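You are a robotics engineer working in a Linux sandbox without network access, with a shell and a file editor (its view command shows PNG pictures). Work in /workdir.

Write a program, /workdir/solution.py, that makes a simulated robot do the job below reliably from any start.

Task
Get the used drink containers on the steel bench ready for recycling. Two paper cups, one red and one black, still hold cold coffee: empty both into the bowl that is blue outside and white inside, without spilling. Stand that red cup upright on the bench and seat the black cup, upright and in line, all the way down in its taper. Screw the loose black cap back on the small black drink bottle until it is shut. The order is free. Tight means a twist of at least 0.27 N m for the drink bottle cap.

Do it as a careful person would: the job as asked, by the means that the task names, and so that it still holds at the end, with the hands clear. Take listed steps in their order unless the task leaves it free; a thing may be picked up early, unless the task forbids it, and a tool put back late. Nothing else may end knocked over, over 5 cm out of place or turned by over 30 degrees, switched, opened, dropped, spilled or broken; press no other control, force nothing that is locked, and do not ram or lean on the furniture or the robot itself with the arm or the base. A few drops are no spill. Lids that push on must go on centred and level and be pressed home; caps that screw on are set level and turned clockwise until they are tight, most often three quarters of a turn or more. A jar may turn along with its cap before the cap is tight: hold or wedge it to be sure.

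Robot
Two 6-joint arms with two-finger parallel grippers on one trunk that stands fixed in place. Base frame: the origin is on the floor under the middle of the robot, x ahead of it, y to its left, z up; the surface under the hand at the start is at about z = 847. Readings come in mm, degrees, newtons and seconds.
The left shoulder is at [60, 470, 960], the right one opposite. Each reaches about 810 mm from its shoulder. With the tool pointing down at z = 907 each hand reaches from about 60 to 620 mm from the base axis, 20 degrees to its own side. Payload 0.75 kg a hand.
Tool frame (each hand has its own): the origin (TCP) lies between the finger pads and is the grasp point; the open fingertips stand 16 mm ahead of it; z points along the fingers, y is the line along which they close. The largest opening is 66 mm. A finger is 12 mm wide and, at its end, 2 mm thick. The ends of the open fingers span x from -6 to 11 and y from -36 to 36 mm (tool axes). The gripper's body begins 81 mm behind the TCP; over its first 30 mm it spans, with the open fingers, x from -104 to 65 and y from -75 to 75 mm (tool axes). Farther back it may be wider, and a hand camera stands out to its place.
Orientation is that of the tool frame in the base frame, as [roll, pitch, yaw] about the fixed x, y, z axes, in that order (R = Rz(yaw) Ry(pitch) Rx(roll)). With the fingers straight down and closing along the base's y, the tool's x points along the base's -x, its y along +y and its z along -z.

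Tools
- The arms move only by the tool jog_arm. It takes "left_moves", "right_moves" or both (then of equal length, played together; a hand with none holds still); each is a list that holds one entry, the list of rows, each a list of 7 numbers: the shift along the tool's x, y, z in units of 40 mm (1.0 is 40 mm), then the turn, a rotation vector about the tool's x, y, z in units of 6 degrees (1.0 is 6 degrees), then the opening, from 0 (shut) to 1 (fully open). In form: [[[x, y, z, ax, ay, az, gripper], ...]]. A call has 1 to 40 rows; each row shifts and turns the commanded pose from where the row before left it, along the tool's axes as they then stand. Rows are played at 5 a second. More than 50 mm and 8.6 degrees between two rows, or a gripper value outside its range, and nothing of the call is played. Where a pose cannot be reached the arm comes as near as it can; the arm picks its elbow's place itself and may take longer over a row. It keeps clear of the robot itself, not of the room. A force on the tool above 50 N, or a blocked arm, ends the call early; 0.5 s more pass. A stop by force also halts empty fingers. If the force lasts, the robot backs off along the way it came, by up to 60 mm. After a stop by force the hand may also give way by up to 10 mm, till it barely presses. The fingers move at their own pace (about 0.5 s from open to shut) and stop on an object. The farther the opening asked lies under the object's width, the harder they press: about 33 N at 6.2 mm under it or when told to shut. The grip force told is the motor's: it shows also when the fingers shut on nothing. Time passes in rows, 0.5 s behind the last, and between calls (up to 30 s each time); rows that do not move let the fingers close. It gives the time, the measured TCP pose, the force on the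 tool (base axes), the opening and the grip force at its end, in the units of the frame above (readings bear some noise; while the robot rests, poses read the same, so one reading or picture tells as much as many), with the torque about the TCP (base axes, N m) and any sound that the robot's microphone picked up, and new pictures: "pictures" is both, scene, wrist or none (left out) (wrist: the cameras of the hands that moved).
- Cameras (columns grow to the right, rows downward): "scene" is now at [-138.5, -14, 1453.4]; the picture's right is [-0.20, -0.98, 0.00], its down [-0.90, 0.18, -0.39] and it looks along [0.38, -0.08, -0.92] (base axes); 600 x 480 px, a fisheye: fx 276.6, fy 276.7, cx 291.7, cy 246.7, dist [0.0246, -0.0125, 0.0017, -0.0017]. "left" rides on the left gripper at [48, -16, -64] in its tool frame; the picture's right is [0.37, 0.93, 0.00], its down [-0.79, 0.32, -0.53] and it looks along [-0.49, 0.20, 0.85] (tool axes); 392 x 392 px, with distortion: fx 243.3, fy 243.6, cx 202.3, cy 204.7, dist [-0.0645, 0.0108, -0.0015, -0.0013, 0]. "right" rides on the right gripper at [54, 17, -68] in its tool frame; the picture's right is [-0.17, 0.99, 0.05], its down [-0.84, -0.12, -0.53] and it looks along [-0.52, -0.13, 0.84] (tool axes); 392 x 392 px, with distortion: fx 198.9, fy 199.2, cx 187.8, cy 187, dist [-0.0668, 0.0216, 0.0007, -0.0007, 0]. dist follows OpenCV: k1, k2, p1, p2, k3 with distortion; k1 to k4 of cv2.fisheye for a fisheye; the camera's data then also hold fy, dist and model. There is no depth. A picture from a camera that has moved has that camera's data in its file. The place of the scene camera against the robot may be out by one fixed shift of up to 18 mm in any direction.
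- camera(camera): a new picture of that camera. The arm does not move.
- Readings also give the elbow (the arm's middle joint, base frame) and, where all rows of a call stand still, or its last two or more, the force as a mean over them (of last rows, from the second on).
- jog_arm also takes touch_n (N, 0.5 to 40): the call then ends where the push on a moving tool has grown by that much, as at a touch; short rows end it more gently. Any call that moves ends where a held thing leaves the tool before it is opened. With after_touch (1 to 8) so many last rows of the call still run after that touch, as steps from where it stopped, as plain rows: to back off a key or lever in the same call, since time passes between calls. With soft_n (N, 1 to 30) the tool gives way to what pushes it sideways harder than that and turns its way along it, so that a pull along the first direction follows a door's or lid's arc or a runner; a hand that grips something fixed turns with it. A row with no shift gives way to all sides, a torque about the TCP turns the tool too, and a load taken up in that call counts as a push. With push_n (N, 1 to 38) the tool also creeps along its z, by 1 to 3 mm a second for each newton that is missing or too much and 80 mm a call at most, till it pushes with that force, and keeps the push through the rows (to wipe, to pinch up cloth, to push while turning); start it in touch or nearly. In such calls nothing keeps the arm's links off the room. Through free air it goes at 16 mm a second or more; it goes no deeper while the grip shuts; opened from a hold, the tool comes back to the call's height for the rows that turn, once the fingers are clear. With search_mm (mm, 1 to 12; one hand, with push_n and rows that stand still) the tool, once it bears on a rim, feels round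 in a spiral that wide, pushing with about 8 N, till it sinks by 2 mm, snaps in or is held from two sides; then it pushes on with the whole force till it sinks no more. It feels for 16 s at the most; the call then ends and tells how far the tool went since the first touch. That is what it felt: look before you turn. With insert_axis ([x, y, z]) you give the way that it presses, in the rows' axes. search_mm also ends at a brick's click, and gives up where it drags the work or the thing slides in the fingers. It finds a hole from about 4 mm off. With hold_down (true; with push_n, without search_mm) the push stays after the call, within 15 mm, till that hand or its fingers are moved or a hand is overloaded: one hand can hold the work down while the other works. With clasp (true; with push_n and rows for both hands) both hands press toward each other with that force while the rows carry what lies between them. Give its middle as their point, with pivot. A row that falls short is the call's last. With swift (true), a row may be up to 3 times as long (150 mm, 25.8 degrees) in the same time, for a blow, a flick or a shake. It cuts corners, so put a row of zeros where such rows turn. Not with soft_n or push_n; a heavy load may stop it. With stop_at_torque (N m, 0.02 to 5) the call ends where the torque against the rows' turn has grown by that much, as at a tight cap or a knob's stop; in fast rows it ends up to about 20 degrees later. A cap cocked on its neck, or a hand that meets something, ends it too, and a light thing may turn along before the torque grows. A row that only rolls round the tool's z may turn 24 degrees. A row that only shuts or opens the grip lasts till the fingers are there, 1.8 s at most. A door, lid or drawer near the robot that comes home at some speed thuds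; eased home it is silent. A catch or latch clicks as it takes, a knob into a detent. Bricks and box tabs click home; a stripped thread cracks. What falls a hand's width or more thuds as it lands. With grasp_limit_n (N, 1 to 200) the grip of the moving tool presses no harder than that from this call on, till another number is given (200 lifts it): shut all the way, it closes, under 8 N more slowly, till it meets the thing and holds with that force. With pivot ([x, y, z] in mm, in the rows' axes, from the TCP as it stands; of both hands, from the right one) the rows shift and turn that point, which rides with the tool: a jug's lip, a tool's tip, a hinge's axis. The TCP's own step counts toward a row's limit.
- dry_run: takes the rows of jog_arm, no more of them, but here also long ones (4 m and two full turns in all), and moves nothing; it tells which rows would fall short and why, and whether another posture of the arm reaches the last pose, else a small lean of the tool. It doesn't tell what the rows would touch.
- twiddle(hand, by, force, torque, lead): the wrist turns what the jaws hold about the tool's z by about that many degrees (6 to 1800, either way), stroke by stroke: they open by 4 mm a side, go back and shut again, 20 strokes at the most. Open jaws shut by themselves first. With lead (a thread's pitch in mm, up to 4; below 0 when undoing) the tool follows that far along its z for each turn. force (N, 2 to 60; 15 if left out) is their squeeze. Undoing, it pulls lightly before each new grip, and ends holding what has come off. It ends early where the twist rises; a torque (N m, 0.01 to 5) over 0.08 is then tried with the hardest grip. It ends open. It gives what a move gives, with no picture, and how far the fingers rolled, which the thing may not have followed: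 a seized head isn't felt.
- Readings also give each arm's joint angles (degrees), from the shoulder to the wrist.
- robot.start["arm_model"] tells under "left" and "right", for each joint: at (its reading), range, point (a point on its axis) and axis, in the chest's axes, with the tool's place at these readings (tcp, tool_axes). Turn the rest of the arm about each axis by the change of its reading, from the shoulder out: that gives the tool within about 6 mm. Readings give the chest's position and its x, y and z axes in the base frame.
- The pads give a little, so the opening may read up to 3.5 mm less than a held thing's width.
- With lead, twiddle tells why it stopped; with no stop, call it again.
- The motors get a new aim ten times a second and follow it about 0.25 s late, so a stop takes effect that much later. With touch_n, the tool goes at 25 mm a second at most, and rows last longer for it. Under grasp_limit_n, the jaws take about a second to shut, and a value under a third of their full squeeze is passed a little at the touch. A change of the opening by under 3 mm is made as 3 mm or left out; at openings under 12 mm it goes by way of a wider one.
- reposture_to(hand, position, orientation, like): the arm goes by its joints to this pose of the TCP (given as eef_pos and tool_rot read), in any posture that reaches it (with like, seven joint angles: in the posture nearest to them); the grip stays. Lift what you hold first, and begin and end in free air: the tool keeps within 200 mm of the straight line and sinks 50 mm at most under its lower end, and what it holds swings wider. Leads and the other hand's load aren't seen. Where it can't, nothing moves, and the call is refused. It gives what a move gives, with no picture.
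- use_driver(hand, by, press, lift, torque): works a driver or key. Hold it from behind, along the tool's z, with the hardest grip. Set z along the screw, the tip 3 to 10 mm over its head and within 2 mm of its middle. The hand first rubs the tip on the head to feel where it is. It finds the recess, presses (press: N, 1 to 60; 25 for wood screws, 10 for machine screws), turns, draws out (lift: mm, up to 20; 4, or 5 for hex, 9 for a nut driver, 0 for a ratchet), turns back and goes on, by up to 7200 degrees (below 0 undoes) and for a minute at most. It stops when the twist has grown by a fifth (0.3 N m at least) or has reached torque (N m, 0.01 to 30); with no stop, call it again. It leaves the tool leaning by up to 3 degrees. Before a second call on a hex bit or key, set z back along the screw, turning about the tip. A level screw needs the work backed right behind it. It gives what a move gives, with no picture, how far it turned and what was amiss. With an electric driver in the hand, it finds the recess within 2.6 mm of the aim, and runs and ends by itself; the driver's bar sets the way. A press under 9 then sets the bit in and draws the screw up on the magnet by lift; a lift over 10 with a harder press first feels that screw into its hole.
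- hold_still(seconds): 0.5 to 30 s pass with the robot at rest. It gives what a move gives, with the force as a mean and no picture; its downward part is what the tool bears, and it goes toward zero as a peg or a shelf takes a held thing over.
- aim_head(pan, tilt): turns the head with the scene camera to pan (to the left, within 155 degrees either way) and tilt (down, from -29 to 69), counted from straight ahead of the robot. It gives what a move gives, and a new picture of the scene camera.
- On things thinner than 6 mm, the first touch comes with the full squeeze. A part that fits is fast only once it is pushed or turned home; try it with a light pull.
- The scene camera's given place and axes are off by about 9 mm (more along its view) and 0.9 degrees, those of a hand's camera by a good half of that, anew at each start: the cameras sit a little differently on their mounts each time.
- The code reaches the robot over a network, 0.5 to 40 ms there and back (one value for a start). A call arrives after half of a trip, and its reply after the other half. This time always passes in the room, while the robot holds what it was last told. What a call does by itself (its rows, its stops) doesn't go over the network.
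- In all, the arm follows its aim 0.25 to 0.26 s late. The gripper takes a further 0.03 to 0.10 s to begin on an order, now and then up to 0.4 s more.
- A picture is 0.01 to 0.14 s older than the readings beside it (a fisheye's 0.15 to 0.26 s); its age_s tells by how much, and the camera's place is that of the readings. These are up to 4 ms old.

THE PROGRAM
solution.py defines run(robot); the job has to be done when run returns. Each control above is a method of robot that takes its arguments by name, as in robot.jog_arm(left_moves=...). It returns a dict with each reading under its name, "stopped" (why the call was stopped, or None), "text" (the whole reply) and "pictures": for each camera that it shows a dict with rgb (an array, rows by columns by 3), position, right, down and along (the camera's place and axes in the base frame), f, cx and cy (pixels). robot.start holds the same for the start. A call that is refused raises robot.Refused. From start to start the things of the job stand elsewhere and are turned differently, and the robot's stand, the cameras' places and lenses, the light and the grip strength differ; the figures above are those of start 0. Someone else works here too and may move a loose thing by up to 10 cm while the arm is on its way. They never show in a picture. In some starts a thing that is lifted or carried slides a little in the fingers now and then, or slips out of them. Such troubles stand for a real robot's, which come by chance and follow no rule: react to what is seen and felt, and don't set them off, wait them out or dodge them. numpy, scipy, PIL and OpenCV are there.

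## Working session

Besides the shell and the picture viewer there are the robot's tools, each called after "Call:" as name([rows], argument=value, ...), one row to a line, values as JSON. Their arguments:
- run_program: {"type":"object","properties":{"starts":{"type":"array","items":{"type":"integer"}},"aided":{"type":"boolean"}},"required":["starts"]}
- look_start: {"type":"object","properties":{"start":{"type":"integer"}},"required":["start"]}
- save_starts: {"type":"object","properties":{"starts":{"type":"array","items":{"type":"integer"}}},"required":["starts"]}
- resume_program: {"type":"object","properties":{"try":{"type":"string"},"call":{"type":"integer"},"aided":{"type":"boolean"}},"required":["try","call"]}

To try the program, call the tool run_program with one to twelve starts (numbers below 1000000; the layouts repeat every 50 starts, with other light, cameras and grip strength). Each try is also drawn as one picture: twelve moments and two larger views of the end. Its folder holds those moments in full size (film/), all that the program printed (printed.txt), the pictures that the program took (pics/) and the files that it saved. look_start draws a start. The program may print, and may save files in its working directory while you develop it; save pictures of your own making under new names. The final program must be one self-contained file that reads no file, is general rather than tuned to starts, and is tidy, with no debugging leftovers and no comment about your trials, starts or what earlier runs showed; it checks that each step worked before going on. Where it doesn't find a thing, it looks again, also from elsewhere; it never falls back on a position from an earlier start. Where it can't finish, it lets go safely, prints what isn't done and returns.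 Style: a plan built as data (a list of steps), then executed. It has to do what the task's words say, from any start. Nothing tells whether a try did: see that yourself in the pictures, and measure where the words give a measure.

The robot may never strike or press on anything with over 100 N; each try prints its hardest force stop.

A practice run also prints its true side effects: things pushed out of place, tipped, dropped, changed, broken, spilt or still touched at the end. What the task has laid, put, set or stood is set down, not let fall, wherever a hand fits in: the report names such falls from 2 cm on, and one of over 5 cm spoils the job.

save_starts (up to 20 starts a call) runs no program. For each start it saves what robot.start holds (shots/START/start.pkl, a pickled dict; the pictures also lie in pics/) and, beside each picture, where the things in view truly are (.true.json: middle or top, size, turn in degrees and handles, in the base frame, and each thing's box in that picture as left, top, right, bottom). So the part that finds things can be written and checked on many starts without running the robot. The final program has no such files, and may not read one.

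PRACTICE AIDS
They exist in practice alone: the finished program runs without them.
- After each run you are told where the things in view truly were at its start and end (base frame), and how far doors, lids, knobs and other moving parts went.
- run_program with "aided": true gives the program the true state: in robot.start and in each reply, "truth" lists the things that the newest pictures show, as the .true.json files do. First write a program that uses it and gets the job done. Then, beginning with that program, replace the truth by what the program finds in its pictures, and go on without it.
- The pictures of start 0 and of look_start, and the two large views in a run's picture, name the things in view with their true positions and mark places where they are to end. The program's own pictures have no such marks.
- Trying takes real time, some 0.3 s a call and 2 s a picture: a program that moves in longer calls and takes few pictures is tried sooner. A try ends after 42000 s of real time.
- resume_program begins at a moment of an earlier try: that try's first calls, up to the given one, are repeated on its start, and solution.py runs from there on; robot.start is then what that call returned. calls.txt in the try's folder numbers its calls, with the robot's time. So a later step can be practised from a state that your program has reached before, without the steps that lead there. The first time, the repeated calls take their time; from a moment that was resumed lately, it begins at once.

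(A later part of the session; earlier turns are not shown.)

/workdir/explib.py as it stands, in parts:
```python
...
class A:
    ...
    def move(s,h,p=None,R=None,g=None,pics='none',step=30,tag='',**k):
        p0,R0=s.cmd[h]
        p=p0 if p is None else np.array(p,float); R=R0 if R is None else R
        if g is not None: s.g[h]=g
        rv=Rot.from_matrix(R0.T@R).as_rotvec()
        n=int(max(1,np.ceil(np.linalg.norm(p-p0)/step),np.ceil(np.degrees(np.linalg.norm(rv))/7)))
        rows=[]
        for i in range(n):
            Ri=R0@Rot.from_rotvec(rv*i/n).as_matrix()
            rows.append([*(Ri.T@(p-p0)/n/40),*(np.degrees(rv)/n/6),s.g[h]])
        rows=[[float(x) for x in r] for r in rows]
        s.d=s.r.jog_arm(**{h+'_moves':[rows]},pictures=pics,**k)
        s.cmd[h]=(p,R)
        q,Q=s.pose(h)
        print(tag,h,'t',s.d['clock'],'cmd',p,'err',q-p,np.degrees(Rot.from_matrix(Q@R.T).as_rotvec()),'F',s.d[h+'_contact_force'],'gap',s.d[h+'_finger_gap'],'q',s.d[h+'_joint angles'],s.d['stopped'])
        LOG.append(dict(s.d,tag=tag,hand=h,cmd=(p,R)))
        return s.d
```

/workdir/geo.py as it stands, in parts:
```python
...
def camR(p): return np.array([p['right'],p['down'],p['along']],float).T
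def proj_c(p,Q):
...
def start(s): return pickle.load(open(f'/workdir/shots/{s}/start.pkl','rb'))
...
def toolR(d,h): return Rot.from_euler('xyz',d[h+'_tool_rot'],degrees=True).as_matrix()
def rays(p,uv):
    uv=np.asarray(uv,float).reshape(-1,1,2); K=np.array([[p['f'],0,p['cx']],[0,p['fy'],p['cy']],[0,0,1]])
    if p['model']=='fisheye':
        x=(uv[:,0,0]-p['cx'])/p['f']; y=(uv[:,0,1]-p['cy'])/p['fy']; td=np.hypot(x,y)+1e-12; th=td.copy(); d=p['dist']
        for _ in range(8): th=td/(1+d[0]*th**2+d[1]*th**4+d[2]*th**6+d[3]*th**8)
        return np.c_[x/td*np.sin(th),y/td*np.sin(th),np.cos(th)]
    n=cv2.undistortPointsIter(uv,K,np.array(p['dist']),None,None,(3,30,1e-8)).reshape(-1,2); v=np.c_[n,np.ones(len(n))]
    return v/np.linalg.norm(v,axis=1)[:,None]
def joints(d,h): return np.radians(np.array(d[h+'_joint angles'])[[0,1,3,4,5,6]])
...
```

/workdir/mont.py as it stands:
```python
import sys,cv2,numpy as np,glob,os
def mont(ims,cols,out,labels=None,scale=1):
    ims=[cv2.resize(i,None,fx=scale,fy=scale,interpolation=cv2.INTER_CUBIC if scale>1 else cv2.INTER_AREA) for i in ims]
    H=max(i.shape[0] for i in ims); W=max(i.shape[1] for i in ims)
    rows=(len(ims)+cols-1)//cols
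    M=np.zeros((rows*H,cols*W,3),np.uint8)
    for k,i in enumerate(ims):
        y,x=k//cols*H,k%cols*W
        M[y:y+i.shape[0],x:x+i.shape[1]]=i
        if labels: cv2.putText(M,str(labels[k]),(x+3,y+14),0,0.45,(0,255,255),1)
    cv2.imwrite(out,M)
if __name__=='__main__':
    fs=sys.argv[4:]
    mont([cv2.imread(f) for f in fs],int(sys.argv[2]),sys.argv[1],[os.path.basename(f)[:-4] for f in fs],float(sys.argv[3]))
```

```bash
cd /workdir; cat >> geo.py <<'E'
def sample(img,uv):
    sh=uv.shape[:-1]; u=uv.reshape(-1,2).astype(np.float32)
    n=len(u); pad=(-n)%1000; u=np.vstack([u,np.zeros((pad,2),np.float32)]).reshape(-1,1000,2)
    return cv2.remap(img,u,None,cv2.INTER_LINEAR,borderMode=cv2.BORDER_REPLICATE).ravel()[:n].reshape(sh)
def edge_search(img,uv,n,reach):
    t=np.arange(-reach-1,reach+1.01,0.5); tan=np.c_[-n[:,1],n[:,0]]
    S=sum(sample(img,uv[:,None]+t[None,:,None]*n[:,None]+k*tan[:,None]) for k in (-1,0,1))/3
    G=S[:,2:]-S[:,:-2]; t=t[1:-1]
    rel=G/(S[:,2:]+S[:,:-2]+30)*2
    pk=(G[:,1:-1]>=G[:,2:])&(G[:,1:-1]>G[:,:-2])
    sc=np.where(pk,np.minimum(rel[:,1:-1],0.35),0)*np.exp(-0.5*(t[1:-1]/reach)**2)
    k=sc.argmax(1)+1; i=np.arange(len(uv)); a,b,c=G[i,k-1],G[i,k],G[i,k+1]
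    off=t[k]+0.25*(a-c)/np.minimum(a-2*b+c,-1e-6)
    return off,np.where(sc.max(1)>0,rel[i,k],0)
E
cat > fing0.py <<'E'
from geo import *
np.set_printoptions(precision=2,suppress=True,linewidth=200)
L=pickle.load(open('runs/003_start0/log.pkl','rb'))
d=L[10]; p=d['pictures']['right']; R=toolR(d,'right'); C=(p['position']-d['right_eef_pos'])@R; M=R.T@camR(p)
def back(uv,y):
    r=M@rays(p,[uv])[0]; return C+r*(y-C[1])/r[1]
z=lambda x,y:(70+x/3.5,140+y/3.5)
for uv in (z(131,140),z(153,193),z(63,452),z(0,255)): print(back(uv,-33))
for uv in (z(594,77),z(593,140),z(698,452)): print(back(uv,33))
# visual hull of the fingers from all starts
xs=np.arange(-40,50,1.5); ys=np.arange(20,90,1.5); zs=np.arange(-70,25,1.5)
G=np.stack(np.meshgrid(xs,ys,zs,indexing='ij'),-1).reshape(-1,3)
from mont import mont
ims=[]
for sg in (-1,1):
    acc=np.zeros(len(G)); cnt=np.zeros(len(G))
    for s in range(40):
        d=start(s)
        for h in ('left','right'):
            p=d['pictures'][h]; R=toolR(d,h); C=(p['position']-d[h+'_eef_pos'])@R; M=R.T@camR(p)
            Q=(G*[1,sg,1]-C)@M; uv=proj_c(p,Q); ok=(Q[:,2]>5)&(uv>0).all(1)&(uv<391).all(1)&(np.hypot(Q[:,0],Q[:,1])<1.6*Q[:,2])
            v=sample(p['rgb'].max(2).astype(np.float32),np.clip(uv,0,391)); acc+=ok*(v<60); cnt+=ok
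    V=(acc/np.maximum(cnt,1)).reshape(len(xs),len(ys),len(zs))
    for zz in (10,0,-10,-20,-30,-40): ims.append(cv2.cvtColor((255*V[:,:,np.argmin(abs(zs-zz))]).astype(np.uint8),cv2.COLOR_GRAY2BGR))
ims=[]
for s in range(12):
    d=start(s+10); h=('left','right')[s%2]; ims.append((255*(d['pictures'][h]['rgb'][:,:,::-1]/255.)**0.6).astype(np.uint8)[110:])
mont(ims[:8],4,'tmp/a.png')
E
python3 fing0.py
```

```text
[ 14.04 -33.    12.21]
[  5.38 -33.    11.99]
[ -3.21 -33.   -23.99]
[ 18.31 -33.   -17.24]
[ 1.03 33.   39.29]
[-13.27  33.    42.84]
[-13.05  33.   -21.64]
```

View /workdir/tmp/a.png

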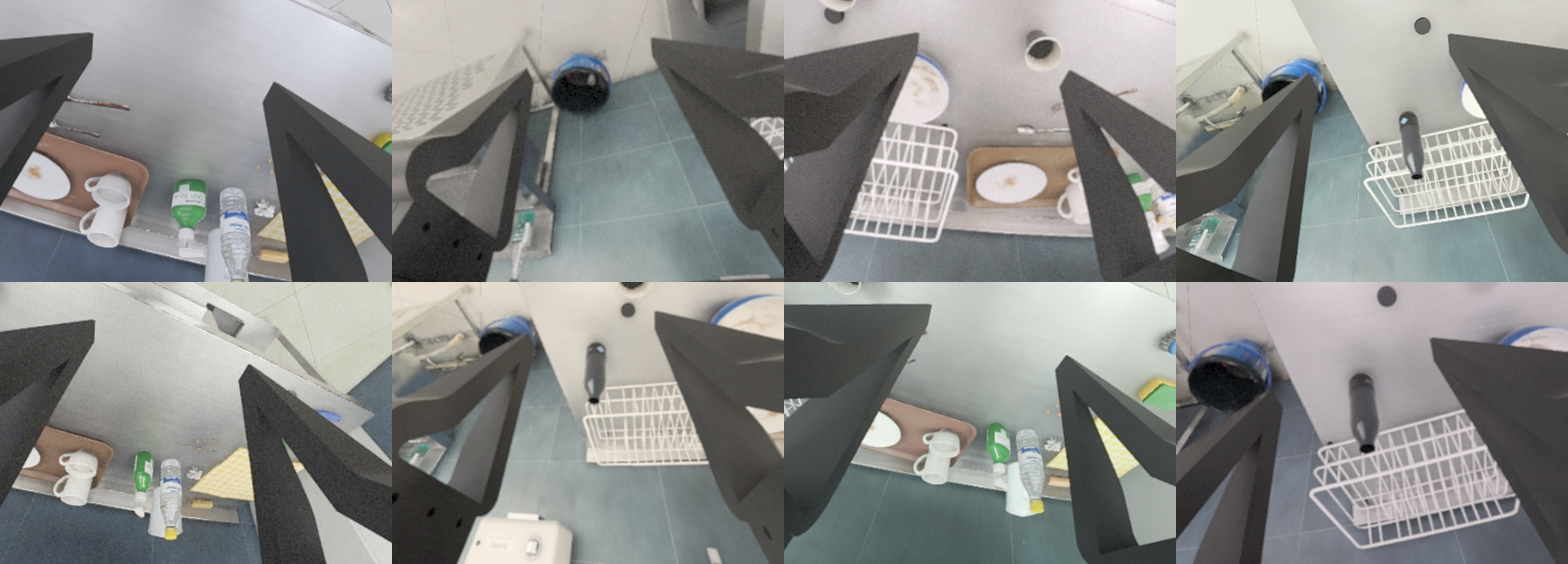

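```bash
cd /workdir; cat > fing1.py <<'E'
from geo import *
from scipy.optimize import least_squares
from mont import mont
np.set_printoptions(precision=3,suppress=True,linewidth=200)
def fmodel(m,gap):
    xa,xb,zt,sa,sb,y0,ty,yi,ti=m
    P=[];T=[];S=[]
    for sg in (-1,1):
        a0=np.array([xa,gap/2+yi,zt]); b0=np.array([xb,gap/2+yi,zt]); c0=np.array([xb,gap/2+y0,zt])
        da=np.array([-sa,ti,-1]); dc=np.array([sb,ty,-1])
        for o,d,ss,k in ((a0,da,np.linspace(3,50,16),-1),(a0,b0-a0,np.linspace(.2,.8,6),1),(c0,dc,np.linspace(3,26,12),1)):
            for s in ss: P.append((o+d*s)*[1,sg,1]); T.append(d/np.linalg.norm(d)*[1,sg,1]*k*sg)
    return np.array(P),np.array(T)
m=np.array([-4.5,4.5,16,.23,.23,.6,.35,0,0])
D=[]
for s in range(40):
    d=start(s)
    for h in ('left','right'):
        p=d['pictures'][h]; R=toolR(d,h)
        D.append(dict(p=p,C=(p['position']-d[h+'_eef_pos'])@R,M=R.T@camR(p),g=d[h+'_finger_gap'],img=p['rgb'].astype(np.float32).mean(2),x=np.zeros(6)))
def pr(e,x,P): return proj_c(e['p'],(P-e['C']-x[:3])@(Rot.from_rotvec(np.radians(x[3:])).as_matrix()@e['M']))
def nrm(e,x,P,T):
    t=pr(e,x,P+T*.1)-pr(e,x,P); t/=np.linalg.norm(t,axis=1)[:,None]; return np.c_[t[:,1],-t[:,0]]
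def coarse(e,P,T):
    g=np.arange(-10,10.1,1); G=np.stack(np.meshgrid(g,g,g),-1).reshape(-1,3); n=nrm(e,np.zeros(6),P,T)
    uv=proj_c(e['p'],((P[None]-e['C']-G[:,None])@e['M']).reshape(-1,3)).reshape(len(G),-1,2); lg=np.log(e['img']+10)
    sc=np.clip(sample(lg,uv+2.5*n)-sample(lg,uv-2.5*n),-.5,.5).mean(1); e['x']=np.r_[G[sc.argmax()],0,0,0]; return sc.max()
for rnd in range(2):
  P,T=fmodel(m,66); print(np.sort([coarse(e,P,T) for e in D])[:8])
  for reach in (6,4,3,2,2,2):
    H=np.eye(9)*1e-3;g=np.zeros(9);rs=[]
    for e in D:
        P,T=fmodel(m,e['g']); n=nrm(e,e['x'],P,T); uv=pr(e,e['x'],P); off,st=edge_search(e['img'],uv,n,reach)
        ok=(st>.1)&(uv>4).all(1)&(uv<387).all(1); tg=uv+off[:,None]*n
        f=lambda x,m_: ((pr(e,x,fmodel(m_,e['g'])[0])-tg)*n).sum(1)[ok]/0.4
        pw=np.array([1/3.]*3+[1/.3]*3)
        r=f(e['x'],m); Jx=np.array([(f(e['x']+1e-3*v,m)-r)/1e-3 for v in np.eye(6)]).T; Jm=np.array([(f(e['x'],m+1e-3*v)-r)/1e-3 for v in np.eye(9)]).T
        w=1/(1+(r/reach/1.5)**2); A=np.linalg.inv(Jx.T@(Jx*w[:,None])+np.diag(pw**2)); B=Jx.T@(Jm*w[:,None]); gx=Jx.T@(w*r)+pw**2*e['x']
        H+=Jm.T@(Jm*w[:,None])-B.T@A@B; g+=Jm.T@(w*r)-B.T@A@gx; e['t']=(A,B,gx); rs.append(np.median(abs(r))*.4)
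    dm=-np.linalg.solve(H,g); m=m+dm
    for e in D: A,B,gx=e['t']; e['x']=e['x']-A@(gx+B@dm)
  print(m,np.median(rs),max(rs))
X=np.array([e['x'] for e in D]); print(X.mean(0),X.std(0),np.abs(X).max(0),np.sqrt(np.diag(D[0]['t'][0]))); print(X[0::2].mean(0),X[1::2].mean(0)); print(np.sqrt(np.diag(np.linalg.inv(H))))
print(np.sort(np.linalg.norm(X[:,:3],axis=1))[::8])
E
python3 fing1.py
```

```text
[0.232 0.271 0.298 0.3   0.301 0.308 0.308 0.312]
[ 5.949 14.168  5.55   0.351  0.208 -3.121  0.421 -5.124  0.095] 0.08620534092188009 0.5143514508381684
[0.278 0.301 0.313 0.319 0.34  0.347 0.347 0.35 ]
[ 6.497 14.559  4.593  0.352  0.21  -3.254  0.416 -5.41   0.096] 0.08272072300314866 0.3738122135400434
[-0.     1.757 -0.    -0.041  0.    -0.029] [3.35  3.758 4.343 0.279 0.313 0.348] [ 9.962  9.715 11.237  0.783  0.92   0.829] [0.101 0.156 0.115 0.101 0.122 0.075]
[-0.942  4.494  1.429 -0.112 -0.021 -0.042] [ 0.942 -0.98  -1.429  0.03   0.021 -0.016]
[1.14  0.949 1.804 0.003 0.002 0.771 0.006 0.699 0.001]
[ 1.262  2.892  4.112  4.607  5.233  5.811  6.679  7.79   8.35  10.665]
```

```bash
cd /workdir; python3 - <<'E'
s=open('fing1.py').read()
s=s.replace("H=np.eye(9)*1e-3;","H=np.eye(9)*1e-3;H[7,7]=1e9;")
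s+='''
L=pickle.load(open('runs/003_start0/log.pkl','rb'))
for i in (4,5,6,8,9,10):
    d=L[i];h='right';p=d['pictures'][h]; R=toolR(d,h)
    e=dict(p=p,C=(p['position']-d[h+'_eef_pos'])@R,M=R.T@camR(p),g=d[h+'_finger_gap'],img=p['rgb'].astype(np.float32).mean(2),x=np.zeros(6))
    P,T=fmodel(m,e['g']); coarse(e,P,T)
    for reach in (6,4,3,2,2):
        n=nrm(e,e['x'],P,T); uv=pr(e,e['x'],P); off,st=edge_search(e['img'],uv,n,reach); ok=(st>.1)&(uv>4).all(1)&(uv<387).all(1); tg=uv+off[:,None]*n
        r=least_squares(lambda x:np.r_[((pr(e,x,P)-tg)*n).sum(1)[ok]/0.4,x*pw],e['x'],loss='cauchy',f_scale=reach); e['x']=r.x
    print(e['g'],e['C']+e['x'][:3],e['x'][3:],np.median(abs(r.fun))*.4)
'''
open('fing1.py','w').write(s)
E
python3 fing1.py
```

```text
[0.232 0.271 0.298 0.3   0.301 0.308 0.308 0.312]
[-2.078  7.542 18.583  0.349  0.213  2.707  0.407 -0.     0.095] 0.08637146838009052 0.4050947763025621
[0.293 0.301 0.326 0.351 0.353 0.353 0.361 0.368]
[-2.067  7.56  18.552  0.35   0.212  2.679  0.411 -0.     0.095] 0.08451723121107163 0.3528958708047928
[-0.     1.738 -0.    -0.028 -0.    -0.006] [3.977 2.977 5.206 0.266 0.298 0.381] [11.108  8.345 12.957  0.639  1.077  0.966] [0.111 0.172 0.138 0.094 0.115 0.071]
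[-1.167  2.374  1.863 -0.066 -0.001 -0.013] [ 1.167  1.101 -1.863  0.011  0.001  0.001]
[0.339 0.346 0.337 0.003 0.003 0.18  0.007 0.    0.002]
[ 1.466  3.323  4.041  4.866  5.548  6.049  7.02   8.593  9.589 10.99 ]
66.1 [ 50.224  20.007 -66.56 ] [-0.152 -0.051  0.151] 0.06455014921741357
45.9 [ 50.111  19.587 -66.254] [-0.226 -0.024 -0.133] 0.06475310387164848
26.0 [ 50.177  18.86  -66.26 ] [-0.426  0.059 -0.547] 0.07902647324515177
65.8 [ 49.296  14.997 -61.512] [-0.499 -0.202 -1.694] 0.11623631570956823
65.8 [ 50.346  19.651 -66.423] [-0.337 -0.113 -0.095] 0.05182847898403853
65.8 [ 50.355  19.574 -66.45 ] [-0.265 -0.19  -0.072] 0.051357666439832333
```

```bash
cd /workdir
cat > shp.py <<'E'
from geo import *
from mont import mont
import sys
np.set_printoptions(precision=2,suppress=True,linewidth=200)
PROF={'cup':[(18.5,0),(26.3,56)],'bowl':[(36,0),(55,18),(68,42),(74,66)],'bottle':[(22,0),(25,5),(25,105),(21,125),(13.5,148),(13,162)],'cap':[(15.2,0),(15.2,12)]}
OPEN={'cup':1,'bowl':1,'bottle':0,'cap':0}
KIND={'used paper cup':'cup','used bowl':'bowl','empty drink bottle':'bottle','drink bottle cap':'cap'}
def outline(prof,opn,eye,N=30):
    prof=np.array(prof,float); r,z=prof.T; rho=np.hypot(*eye[:2]); ph=np.arctan2(eye[1],eye[0])
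    al=np.arccos(np.clip((r[:-1]+np.diff(r)/np.diff(z)*(eye[2]-z[:-1]))/rho,-1,1))
    al=np.r_[0,al,np.pi if (not opn and eye[2]>z[-1]) else 0]
    kk=np.repeat(np.arange(len(r)),2); aa=np.repeat(al,2)[1:-1]
    t=np.linspace(0,len(kk)-1,12*(len(kk)-1)+1); K=np.interp(t,np.arange(len(kk)),kk); A=np.interp(t,np.arange(len(kk)),aa)
    def pts(K,A): R=np.interp(K,np.arange(len(r)),r); return np.c_[R*np.cos(ph+A),R*np.sin(ph+A),np.interp(K,np.arange(len(r)),z)]
    v=pts(K,A)-eye; v/=np.linalg.norm(v,axis=1)[:,None]; s=np.r_[0,np.cumsum(np.linalg.norm(np.diff(v,axis=0),axis=1))]
    u=(np.arange(N)+.5)/N*s[-1]; f=lambda u,sg:(np.interp(u,s,K),sg*np.interp(u,s,A)); e=s[-1]/N*.1
    P=np.vstack([pts(*f(u,1)),pts(*f(u,-1))]); T=np.vstack([pts(*f(u+e,1))-pts(*f(u-e,1)),pts(*f(u-e,-1))-pts(*f(u+e,-1))])
    return P,T/(np.linalg.norm(T,axis=1)[:,None]+1e-9),np.r_[f(u,1)[0],f(u,1)[0]],ph+np.r_[f(u,1)[1],f(u,-1)[1]],s[-1]
def Rz(a): c,s=np.cos(a),np.sin(a); return np.array([[c,-s,0],[s,c,0],[0,0,1]])
def Ry(a): c,s=np.cos(a),np.sin(a); return np.array([[c,0,s],[0,1,0],[-s,0,c]])
def fk(h,q):
    sg=1 if h=='right' else -1; p=np.array([60,-470*sg,960.]); R=np.eye(3); ax=[];pt=[]
    for k,l in enumerate(([0,0,0],[59.55,0,300],[0,0,200],[0,0,100],[0,0,95],[0,0,104.7])):
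        zj=k in (0,3,5); ax.append(R[:,2]*sg if zj else R[:,1]); pt.append(p); R=R@(Rz(sg*q[k]) if zj else Ry(q[k])); p=p+R@l
    return p,R,np.array(ax),np.array(pt)
def norms(p,Q,T):
    uv=proj_c(p,Q); t=proj_c(p,Q+.1*T)-uv; t/=np.linalg.norm(t,axis=1)[:,None]+1e-9; return uv,np.c_[-t[:,1],t[:,0]]
def load(run):
    L=pickle.load(open(f'runs/{run}/log.pkl','rb')); V=[]
    T={}
    for d in L:
        for t in d['truth']:
            if t['name'] in KIND: T[(KIND[t['name']],*t['centre'][:2])]=1
            if t['name']=='steel bench top': zb=t['top'][2]
    objs=[(k,np.array([x,y,zb])) for k,x,y in T]
    for h in ('left','right'):
        ds=[(i,d) for i,d in enumerate(L) if h in d['pictures'] and d[h+'_finger_gap']>60]
        if len(ds)<5: continue
        st=np.array([d['pictures'][h]['rgb'].mean(2) for i,d in ds]); mask=cv2.dilate((np.percentile(st,85,axis=0)<75).astype(np.uint8),np.ones((11,11))).astype(np.float32)
        for i,d in ds:
            p=d['pictures'][h]; q=joints(d,h); P,R,ax,pt=fk(h,q)
            V.append(dict(i=i,h=h,p=p,q=q,mc=(p['position']-P)@R,mr=R.T@camR(p),mask=mask,img=p['rgb'].astype(np.float32),F=np.array(d[h+'_contact_force']),M=np.array(d[h+'_moment'])))
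    return V,objs
def contours(v,objs,C,R):
    out=[]
    for j,(k,o) in enumerate(objs):
        c=(o-C)@R
        if c[2]<20 or np.hypot(*c[:2])>1.4*c[2]: continue
        P,T,K,A,ln=outline(PROF[k],OPEN[k],C-o)
        if ln*v['p']['f']<15: continue
        el=np.degrees(np.arctan2((C-o)[2],np.hypot(*(C-o)[:2])))
        if k in('cup','bowl') and el>(62 if k=='cup' else 50): continue
        out.append((j,k,(P+o-C)@R,T@R,K,A))
    return out
def chan(v,k): return np.ascontiguousarray(v['img'][:,:,0 if k=='bowl' else 1])
def vis(v,uv): return (uv>3).all(-1)&(uv<388).all(-1)&(sample(v['mask'],uv)<.5)
def coarse(v,objs):
    C,R=v['p']['position'],camR(v['p']); cs=contours(v,objs,C,R)
    if len(cs)<2: return None
    g=np.radians(np.arange(-7,7.1,.7)); G=np.stack(np.meshgrid(g,g,g[::2]),-1).reshape(-1,3); Rs=Rot.from_rotvec(G).as_matrix(); tot=0
    for j,k,Q,T,_,_ in cs:
        Q=Q[::2];T=T[::2]; _,n=norms(v['p'],Q,T); uv=proj_c(v['p'],(Q@Rs).reshape(-1,3)).reshape(len(G),-1,2); lg=np.log(chan(v,k)+10)
        tot=tot+(np.clip(sample(lg,uv+3*n)-sample(lg,uv-3*n),-.6,.6)*vis(v,uv)).mean(1)/.6
    return tot.max(),R@Rs[tot.argmax()]
NP=22
SD=np.r_[[3]*6,[1]*4,[4]*3,[.4]*3,[3]*3,[.5]*3]
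def campose(v,x):
    P,R,ax,pt=fk(v['h'],v['q'])
    ms=[(.8,(pt[1]+pt[2])/2,1),(.7,pt[3],3),(.8,pt[5],5)]
    tau=np.array([sum(m*9.81*np.cross((c-pt[k])/1000,[0,0,-1])@ax[k] for m,c,l in ms if l>=k) for k in range(6)])
    q=v['q']+np.radians(x[:6]); q[1:5]+=np.radians(x[6:10])*tau[1:5]/[6,3,.7,.7]
    P,R,_,_=fk(v['h'],q); B=Rot.from_rotvec(np.radians(x[19:22])).as_matrix(); P=pt[0]+B@(P-pt[0])+x[16:19]; R=B@R
    return P+R@(v['mc']+x[10:13]),R@Rot.from_rotvec(np.radians(x[13:16])).as_matrix()@v['mr']
def match(v,objs,C,R,reach):
    M=[]
    for j,k,Q,T,K,A in contours(v,objs,C,R):
        uv,n=norms(v['p'],Q,T); off,st=edge_search(chan(v,k),uv,n,reach); ok=vis(v,uv)&(st>.15)
        if ok.sum()>10: M.append((j,k,K[ok],A[ok],(uv+off[:,None]*n)[ok],n[ok]))
    v['m']=M
def res(v,objs,C,R,prof=None):
    out=[np.zeros(0)]
    for j,k,K,A,tg,n in v['m']:
        r,z=np.array((prof or PROF)[k],float).T; rr=np.interp(K,np.arange(len(r)),r); P=np.c_[rr*np.cos(A),rr*np.sin(A),np.interp(K,np.arange(len(r)),z)]+objs[j][1]
        out.append(((proj_c(v['p'],(P-C)@R)-tg)*n).sum(1))
    return np.concatenate(out)
def gn(f,x,sd,c,it=2):
    for _ in range(it):
        r=f(x); J=np.array([(f(x+1e-3*e)-r)/1e-3 for e in np.eye(len(x))]).T; w=1/(1+(r/c)**2)
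        x=x-np.linalg.solve(J.T@(J*w[:,None])+np.diag(sd**-2.),J.T@(w*r)+x/sd**2)
    return x
def draw(v,objs,C,R,sc=2):
    im=cv2.resize(v['p']['rgb'][:,:,::-1],None,fx=sc,fy=sc,interpolation=cv2.INTER_CUBIC)
    for j,k,Q,T,_,_ in contours(v,objs,C,R):
        for u in proj_c(v['p'],Q): cv2.circle(im,tuple(np.round((u+.5)*sc-.5).astype(int)),1,(0,255,0),-1)
    return im
if __name__=='__main__':
  ALL=[]
  for run in ('004_start0','004_start8','004_start5','004_start12','003_start0'):
    V,objs=load(run)
    for h in ('left','right'):
        W=[v for v in V if v['h']==h]
        if not W: continue
        co=[(v,coarse(v,objs)) for v in W]; co=[(v,c[1]) for v,c in co if c and c[0]>1.2]
        def f(x):
            out=[]
            for v,Rc in co:
                C,R=campose(v,x); out+=[*(C-v['p']['position'])/10,*np.degrees(Rot.from_matrix(R@Rc.T).as_rotvec())]
            return np.array(out)
        x=gn(f,np.zeros(NP),SD*np.r_[np.ones(6),np.full(NP-6,.1)],2,4)
        for reach in (10,8,6,4,3,2):
            for v in W: match(v,objs,*campose(v,x),reach)
            f=lambda x:np.concatenate([res(v,objs,*campose(v,x)) for v in W])
            x=gn(f,x,SD,reach/3,2)
        print(run,h,len(co),'med',np.median(abs(f(x))).round(2),x.round(1))
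        ALL.append([run,h,W,objs,x])
  pickle.dump(ALL,open('tmp/all.pkl','wb'))
  ims=[draw(v,o,*campose(v,x),1) for run,h,W,o,x in ALL[:8] for v in W if v['i'] in (23,52)]
  mont(ims,4,'tmp/a.png')
E
time python3 shp.py
```

```text
004_start0 left 20 med 0.6 [-0.3 -1.3  0.5  1.  -1.6 -2.8  0.1 -0.2 -0.3 -0.1 -3.1  3.3  3.5 -0.1 -0.7  0.  -4.7 -1.4  7.1  1.2  1.   0. ]
004_start0 right 22 med 0.42 [ 0.2  0.   0.7 -0.3 -0.9  1.2  0.2 -0.3  0.2 -0.1 -3.5  4.6 -2.5  0.1 -0.1 -0.   0.1  2.2  8.7  0.3  1.1  0. ]
004_start8 left 22 med 0.56 [ 0.2  0.2  1.7 -0.1  0.2  0.4 -0.4 -2.1 -0.1  0.5  3.3  3.9 -4.8 -0.2 -0.3 -0.1  1.5  1.6  2.4  0.7  1.  -0. ]
004_start8 right 21 med 0.73 [  0.8   6.1  -1.8  -2.8   4.5   1.4  -2.3  -1.7  -0.8  -0.3   0.6  -0.6 -18.    0.    0.6   0.1   5.3  -7.1   5.8  -0.6   0.1   0. ]
004_start5 left 23 med 0.51 [-0.4 -0.   0.4  1.5  0.9 -0.8  0.  -0.2  0.7  0.   3.3  0.5  1.3  0.1  0.1 -0.   6.9  2.   6.9 -0.5  1.3  0. ]
004_start5 right 19 med 0.53 [-0.4  3.4 -4.8  0.2  5.2 -4.3 -0.5  2.  -2.  -0.6  0.7  1.7 -5.2 -0.4  0.5 -0.1  9.9  0.2  3.2  1.4  1.  -0. ]
004_start12 left 20 med 0.55 [-0.2 -0.4  1.3  0.7 -0.5  2.2 -0.2 -0.9  0.   0.   3.6 -3.7 -4.2 -0.4 -0.2 -0.  -0.6 -0.3  7.3  0.2  1.4  0. ]
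004_start12 right 21 med 0.45 [  0.3   1.    0.5  -0.6   0.6   0.   -0.4  -0.6  -0.1  -0.1   2.4   3.8 -12.2   0.2   0.5  -0.    3.3   0.7   8.1   0.1   1.1   0. ]
003_start0 right 10 med 0.47 [-0.1  0.3 -0.5 -0.4 -0.4  1.  -0.1  0.2  0.1 -0.5 -2.6  4.4 -4.8 -0.2 -0.2 -0.1 -2.5  3.1  4.8 -0.2  1.  -0. ]
real	0m48.489s
user	0m57.313s
sys	0m1.812s
```

View /workdir/tmp/a.png

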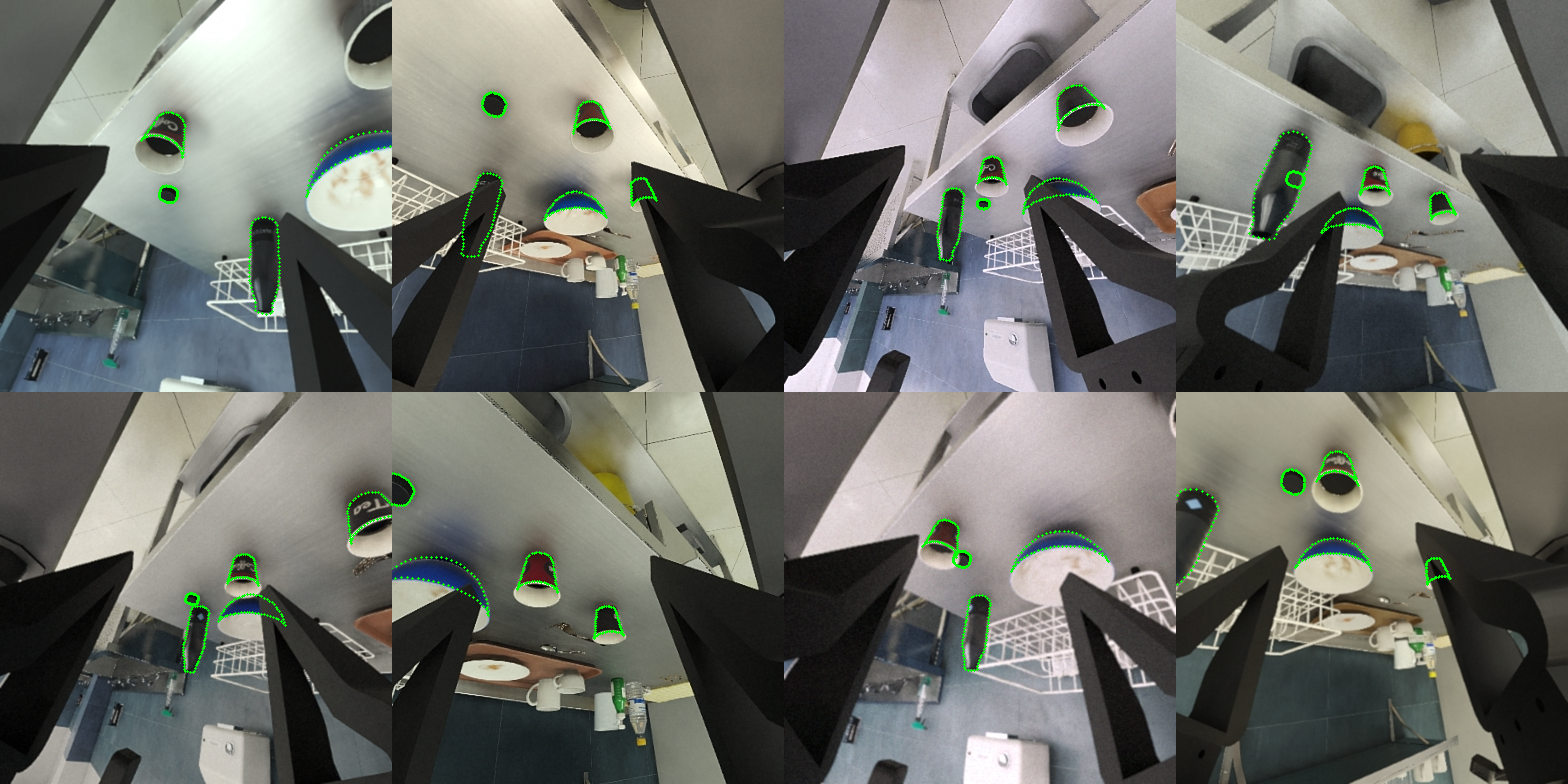

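```bash
cd /workdir; cat > shp2.py <<'E'
from shp import *
import shp
ALL=pickle.load(open('tmp/all.pkl','rb'))
PROF.update({'cup':[(18,0.5),(25.5,55)],'bowl':[(30,0),(48,16),(62,35),(70,52),(73,64)],'bottle':[(21,0),(24,5),(24.5,50),(24.5,100),(22,117),(17,135),(12.5,150),(12.5,162)],'cap':[(15.2,0),(15.2,12)]})
def pack(): return np.concatenate([np.array(PROF[k],float).ravel() for k in PROF])
def unpack(y):
    o={};i=0
    for k in PROF: n=len(PROF[k]); o[k]=y[i:i+2*n].reshape(n,2); i+=2*n
    return o
y0=pack(); sd=np.concatenate([np.array([[3,(2 if i==len(PROF[k])-1 else .2)] for i in range(len(PROF[k]))]).ravel() for k in PROF]); y=np.zeros(len(y0))
for it,reach in enumerate((6,5,4,4,3,3,2,2,2)):
    for A in ALL:
        run,h,W,objs,x=A
        for v in W:
            match(v,objs,*campose(v,x),reach)
            if it<2: v['m']=[m for m in v['m'] if m[1]!='bowl']
        A[4]=gn(lambda x:np.concatenate([res(v,objs,*campose(v,x)) for v in W]),x,SD*np.r_[np.ones(16),[.3]*6],reach/4,2)
        for v in W: v['pose']=campose(v,A[4])
    y=gn(lambda y:np.concatenate([res(v,objs,*v['pose'],unpack(y0+y)) for run,h,W,objs,x in ALL for v in W]),y,sd*.3,reach/4,1)
    PROF.update(unpack(y0+y))
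for k in PROF: print(k,PROF[k].round(1).tolist())
for run,h,W,objs,x in ALL: print(run,h,np.median(abs(np.concatenate([res(v,objs,*v['pose']) for v in W]))).round(2),x.round(1))
pickle.dump((ALL,PROF),open('tmp/all2.pkl','wb'))
sel=[('004_start8','right',23),('004_start8','right',24),('003_start0','right',27),('004_start12','right',25)]
mont([draw(v,o,*campose(v,x),2) for run,h,W,o,x in ALL for v in W if (run,h,v['i']) in sel],2,'tmp/a.png')
E
time python3 shp2.py
```

```text
cup [[19.1, 0.5], [28.1, 56.1]]
bowl [[31.3, -0.0], [45.5, 16.0], [62.0, 35.0], [70.8, 52.0], [73.5, 67.6]]
bottle [[20.5, -0.0], [23.5, 5.0], [23.4, 50.0], [21.9, 100.0], [22.6, 117.0], [18.3, 135.0], [11.3, 150.0], [10.9, 162.2]]
cap [[14.6, 0.1], [15.1, 11.2]]
004_start0 left 0.27 [-0.2  0.4  0.7  0.8 -1.5 -2.9 -0.1 -0.6  0.1 -0.  -4.6  2.5  1.6 -0.2 -0.4  0.  -3.9  0.4  1.8 -0.1  0.3  0. ]
004_start0 right 0.22 [ 0.1  0.   0.3 -0.3 -0.9  1.2 -0.  -0.2  0.1 -0.  -3.4  3.9 -2.1 -0.  -0.1 -0.  -2.2  0.6  0.3  0.2  0.3  0. ]
004_start8 left 0.39 [ 0.2  0.6  1.5 -0.2  0.3  0.3 -0.2 -1.6  0.4  0.3  4.5  4.3 -3.8 -0.2 -0.5 -0.1  1.1 -0.   0.5  0.   0.  -0. ]
004_start8 right 0.54 [  0.7   4.5  -0.8  -3.2   4.3   1.2  -1.7  -1.3  -0.6  -0.5   0.8  -1.1 -15.7   0.    0.4   0.    6.4  -1.    0.3  -0.2  -0.3   0. ]
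004_start5 left 0.27 [-0.5 -0.3  0.5  1.5  0.9 -0.8  0.1 -0.2  0.8 -0.   3.2  0.4  0.8  0.1  0.1  0.   4.4  1.   0.7 -0.3  0.4  0. ]
004_start5 right 0.42 [-0.7  3.  -4.7  0.3  5.  -4.4 -0.8  1.6 -2.4 -0.3  0.8  2.4 -3.3 -0.3  0.4 -0.1  4.7 -0.5 -1.6  0.2  0.2 -0. ]
004_start12 left 0.31 [-0.1  0.2  1.5  0.7 -0.5  2.2 -0.2 -1.2  0.1  0.   2.2 -3.7 -5.3 -0.5  0.  -0.  -0.6  0.1  1.6 -0.1  0.3  0. ]
004_start12 right 0.29 [  0.3   0.8   0.2  -0.6   0.6   0.1  -0.3  -0.5  -0.1  -0.1   2.4   3.7 -11.8   0.2   0.5  -0.    1.4  -0.6   0.9   0.1   0.1   0. ]
003_start0 right 0.36 [ 0.2 -0.4  0.1 -0.3 -0.5  1.2  0.3 -0.1  0.  -0.  -3.3  3.6 -1.9 -0.4 -0.3 -0.  -0.8  0.7 -0.4  0.2  0.2  0. ]
real	1m0.785s
user	1m14.043s
sys	0m1.200s
```

View /workdir/tmp/a.png

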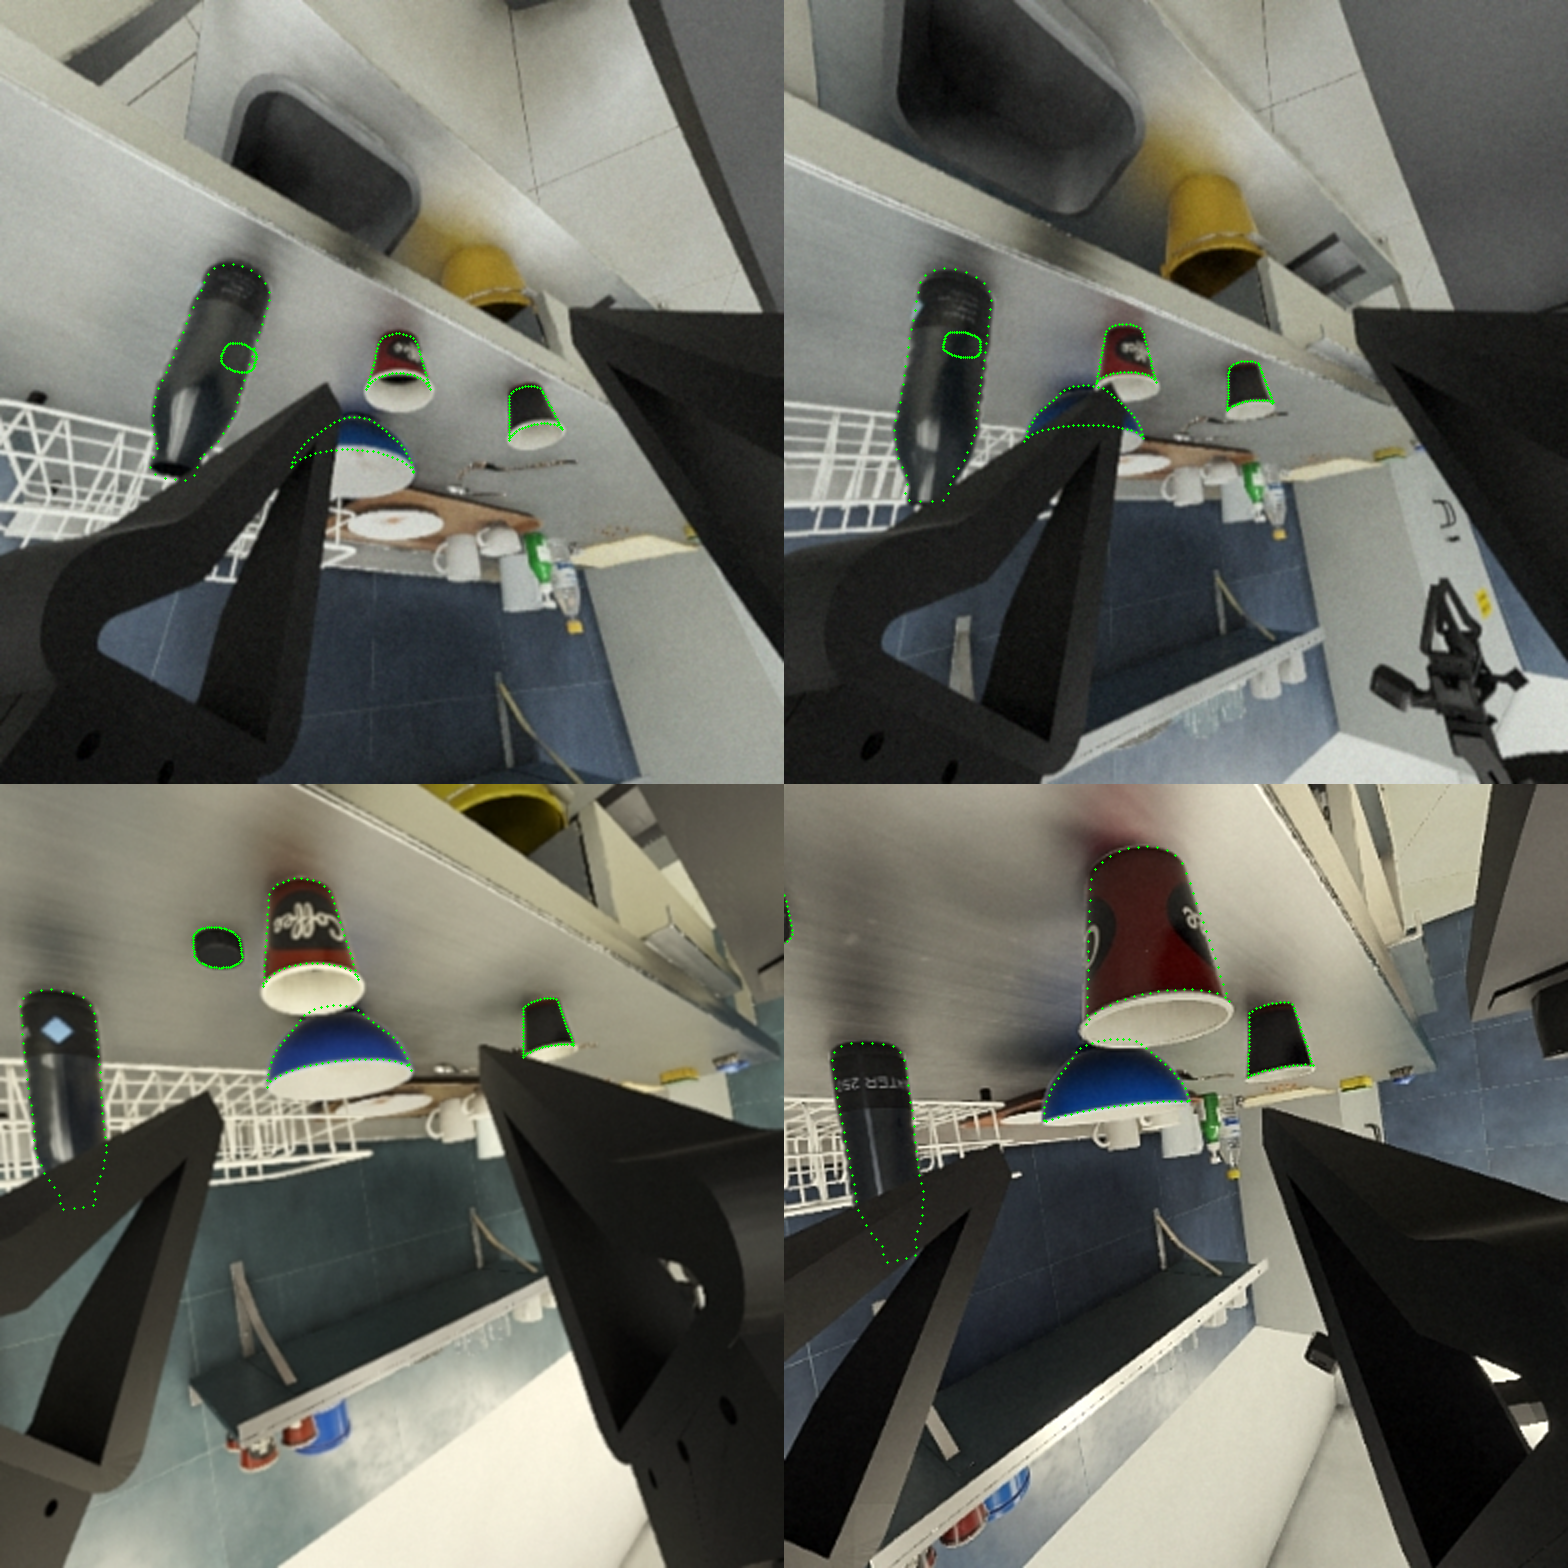

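```bash
cd /workdir; cat > shp3.py <<'E'
import os; os.environ['OMP_NUM_THREADS']='1'; os.environ['OPENBLAS_NUM_THREADS']='1'
from shp import *
ALL,PR=pickle.load(open('tmp/all2.pkl','rb')); PROF.update(PR)
LINK=np.array([[0,0,0],[59.55,0,300],[0,0,200],[0,0,100],[0,0,95],[0,0,104.7]])
def fk2(h,q,dl,tw):
    sg=1 if h=='right' else -1; p=np.array([60,-470*sg,960.]); R=np.eye(3)
    for k in range(6):
        R=R@(Rz(sg*q[k]) if k in (0,3,5) else Ry(q[k])); p=p+R@(LINK[k]+dl[k])
        if tw is not None: R=R@cv2.Rodrigues(tw[k])[0]
    return p,R
BL={'off':[3]*6,'mt':[5]*3,'mr':[.4]*3,'sag':[1]*4,'back':[1]*5,'base':[3]*3+[.5]*3,'len':[3]*18,'tw':[1]*18,'fr':[.5]*6,'trot':[3]*3,'wrot':[3]*3,'gain':[1]*6,'sag6':[1]*2}
def mk(blocks):
    sl={};i=0
    for b in blocks: sl[b]=slice(i,i+len(BL[b])); i+=len(BL[b])
    def cp(v,x):
        g=lambda b: x[sl[b]] if b in sl else np.zeros(len(BL[b]))
        if 'tau' not in v:
            P,R,ax,pt=fk(v['h'],v['q']); ms=[(.8,(pt[1]+pt[2])/2,1),(.7,pt[3],3),(.8,pt[5]-10*R[:,0],5)]
            v['tau']=np.array([sum(m*9.81*np.cross((c-pt[k])/1000,[0,0,-1])@ax[k] for m,c,l in ms if l>=k) for k in range(6)])/[1,6,3,.7,.7,.08]
            v['fr']=np.array([(np.cross((P-pt[k])/1000,v['F'])+v['M'])@ax[k] for k in range(6)])/[2,3,3,.3,.3,.1]; v['g']=R[2,:2]
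        tau=v['tau']; dq=g('off').copy(); dq[1:5]+=g('sag')*tau[1:5]; dq[1:]+=g('back')*np.tanh(tau[1:]*10); dq+=g('fr')*v['fr']+g('gain')*(v['q']-[1,.3,1.4,0,1.2,0]); dq[5]+=g('sag6')@v['g']
        P,R=fk2(v['h'],v['q']+np.radians(dq),g('len').reshape(6,3),np.radians(g('tw')).reshape(6,3) if 'tw' in sl else None)
        rv=lambda a: cv2.Rodrigues(np.radians(a))[0]
        B=rv(g('base')[3:]); o=np.array([60,470*(1 if v['h']=='left' else -1),960]); P=o+B@(P-o)+g('base')[:3]; R=rv(g('wrot'))@B@R@rv(g('trot'))
        return P+R@(v['mc']+g('mt')),R@rv(g('mr'))@v['mr']
    return cp,np.concatenate([BL[b] for b in blocks]).astype(float),sl
def job(extra):
    cp,sd,sl=mk(['off','mt','mr']+extra); out=[];xs=[]
    for run,h,W,objs,x0 in ALL[:8]:
        x=np.zeros(len(sd)); x[:6]=x0[:6]
        for v in W: match(v,objs,*v['pose'],4)
        f=lambda x:np.concatenate([res(v,objs,*cp(v,x)) for v in W])
        x=gn(f,x,sd,5,2); x=gn(f,x,sd,1,2)
        for v in W: match(v,objs,*cp(v,x),3)
        x=gn(f,x,sd,.6,2); out.append(np.median(abs(f(x)))); xs.append(x)
    return extra,np.array(out),np.array(xs)
if __name__=='__main__':
    from multiprocessing import Pool
    for e,o,xs in Pool(2).imap(job,eval(sys.argv[1])):
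        print(e,o.round(2),o.mean().round(3))
        if len(sys.argv)>2: print(xs.round(1))
E
time python3 shp3.py "[[],['sag'],['back'],['base'],['len'],['tw'],['fr'],['trot'],['wrot'],['gain'],['sag6'],['sag','back']]"
```

```text
[] [0.45 0.33 0.47 0.95 0.39 0.67 0.45 0.34] 0.505
['sag'] [0.34 0.29 0.43 0.76 0.38 0.49 0.35 0.3 ] 0.418
['back'] [0.45 0.33 0.46 0.92 0.39 0.6  0.42 0.32] 0.488
['base'] [0.26 0.23 0.45 0.69 0.29 0.48 0.35 0.32] 0.384
['len'] [0.27 0.25 0.43 0.55 0.33 0.47 0.33 0.29] 0.364
['tw'] [0.33 0.27 0.43 0.74 0.36 0.57 0.32 0.3 ] 0.414
['fr'] [0.39 0.31 0.42 0.85 0.37 0.66 0.43 0.31] 0.467
['trot'] [0.45 0.33 0.47 0.94 0.39 0.67 0.44 0.34] 0.505
['wrot'] [0.36 0.26 0.44 0.86 0.39 0.59 0.34 0.32] 0.446
['gain'] [0.3  0.26 0.44 0.62 0.38 0.47 0.34 0.31] 0.391
['sag6'] [0.44 0.32 0.46 0.95 0.39 0.65 0.43 0.33] 0.497
['sag', 'back'] [0.33 0.28 0.41 0.73 0.37 0.51 0.35 0.29] 0.409
real	0m43.575s
user	1m21.070s
sys	0m0.399s
```

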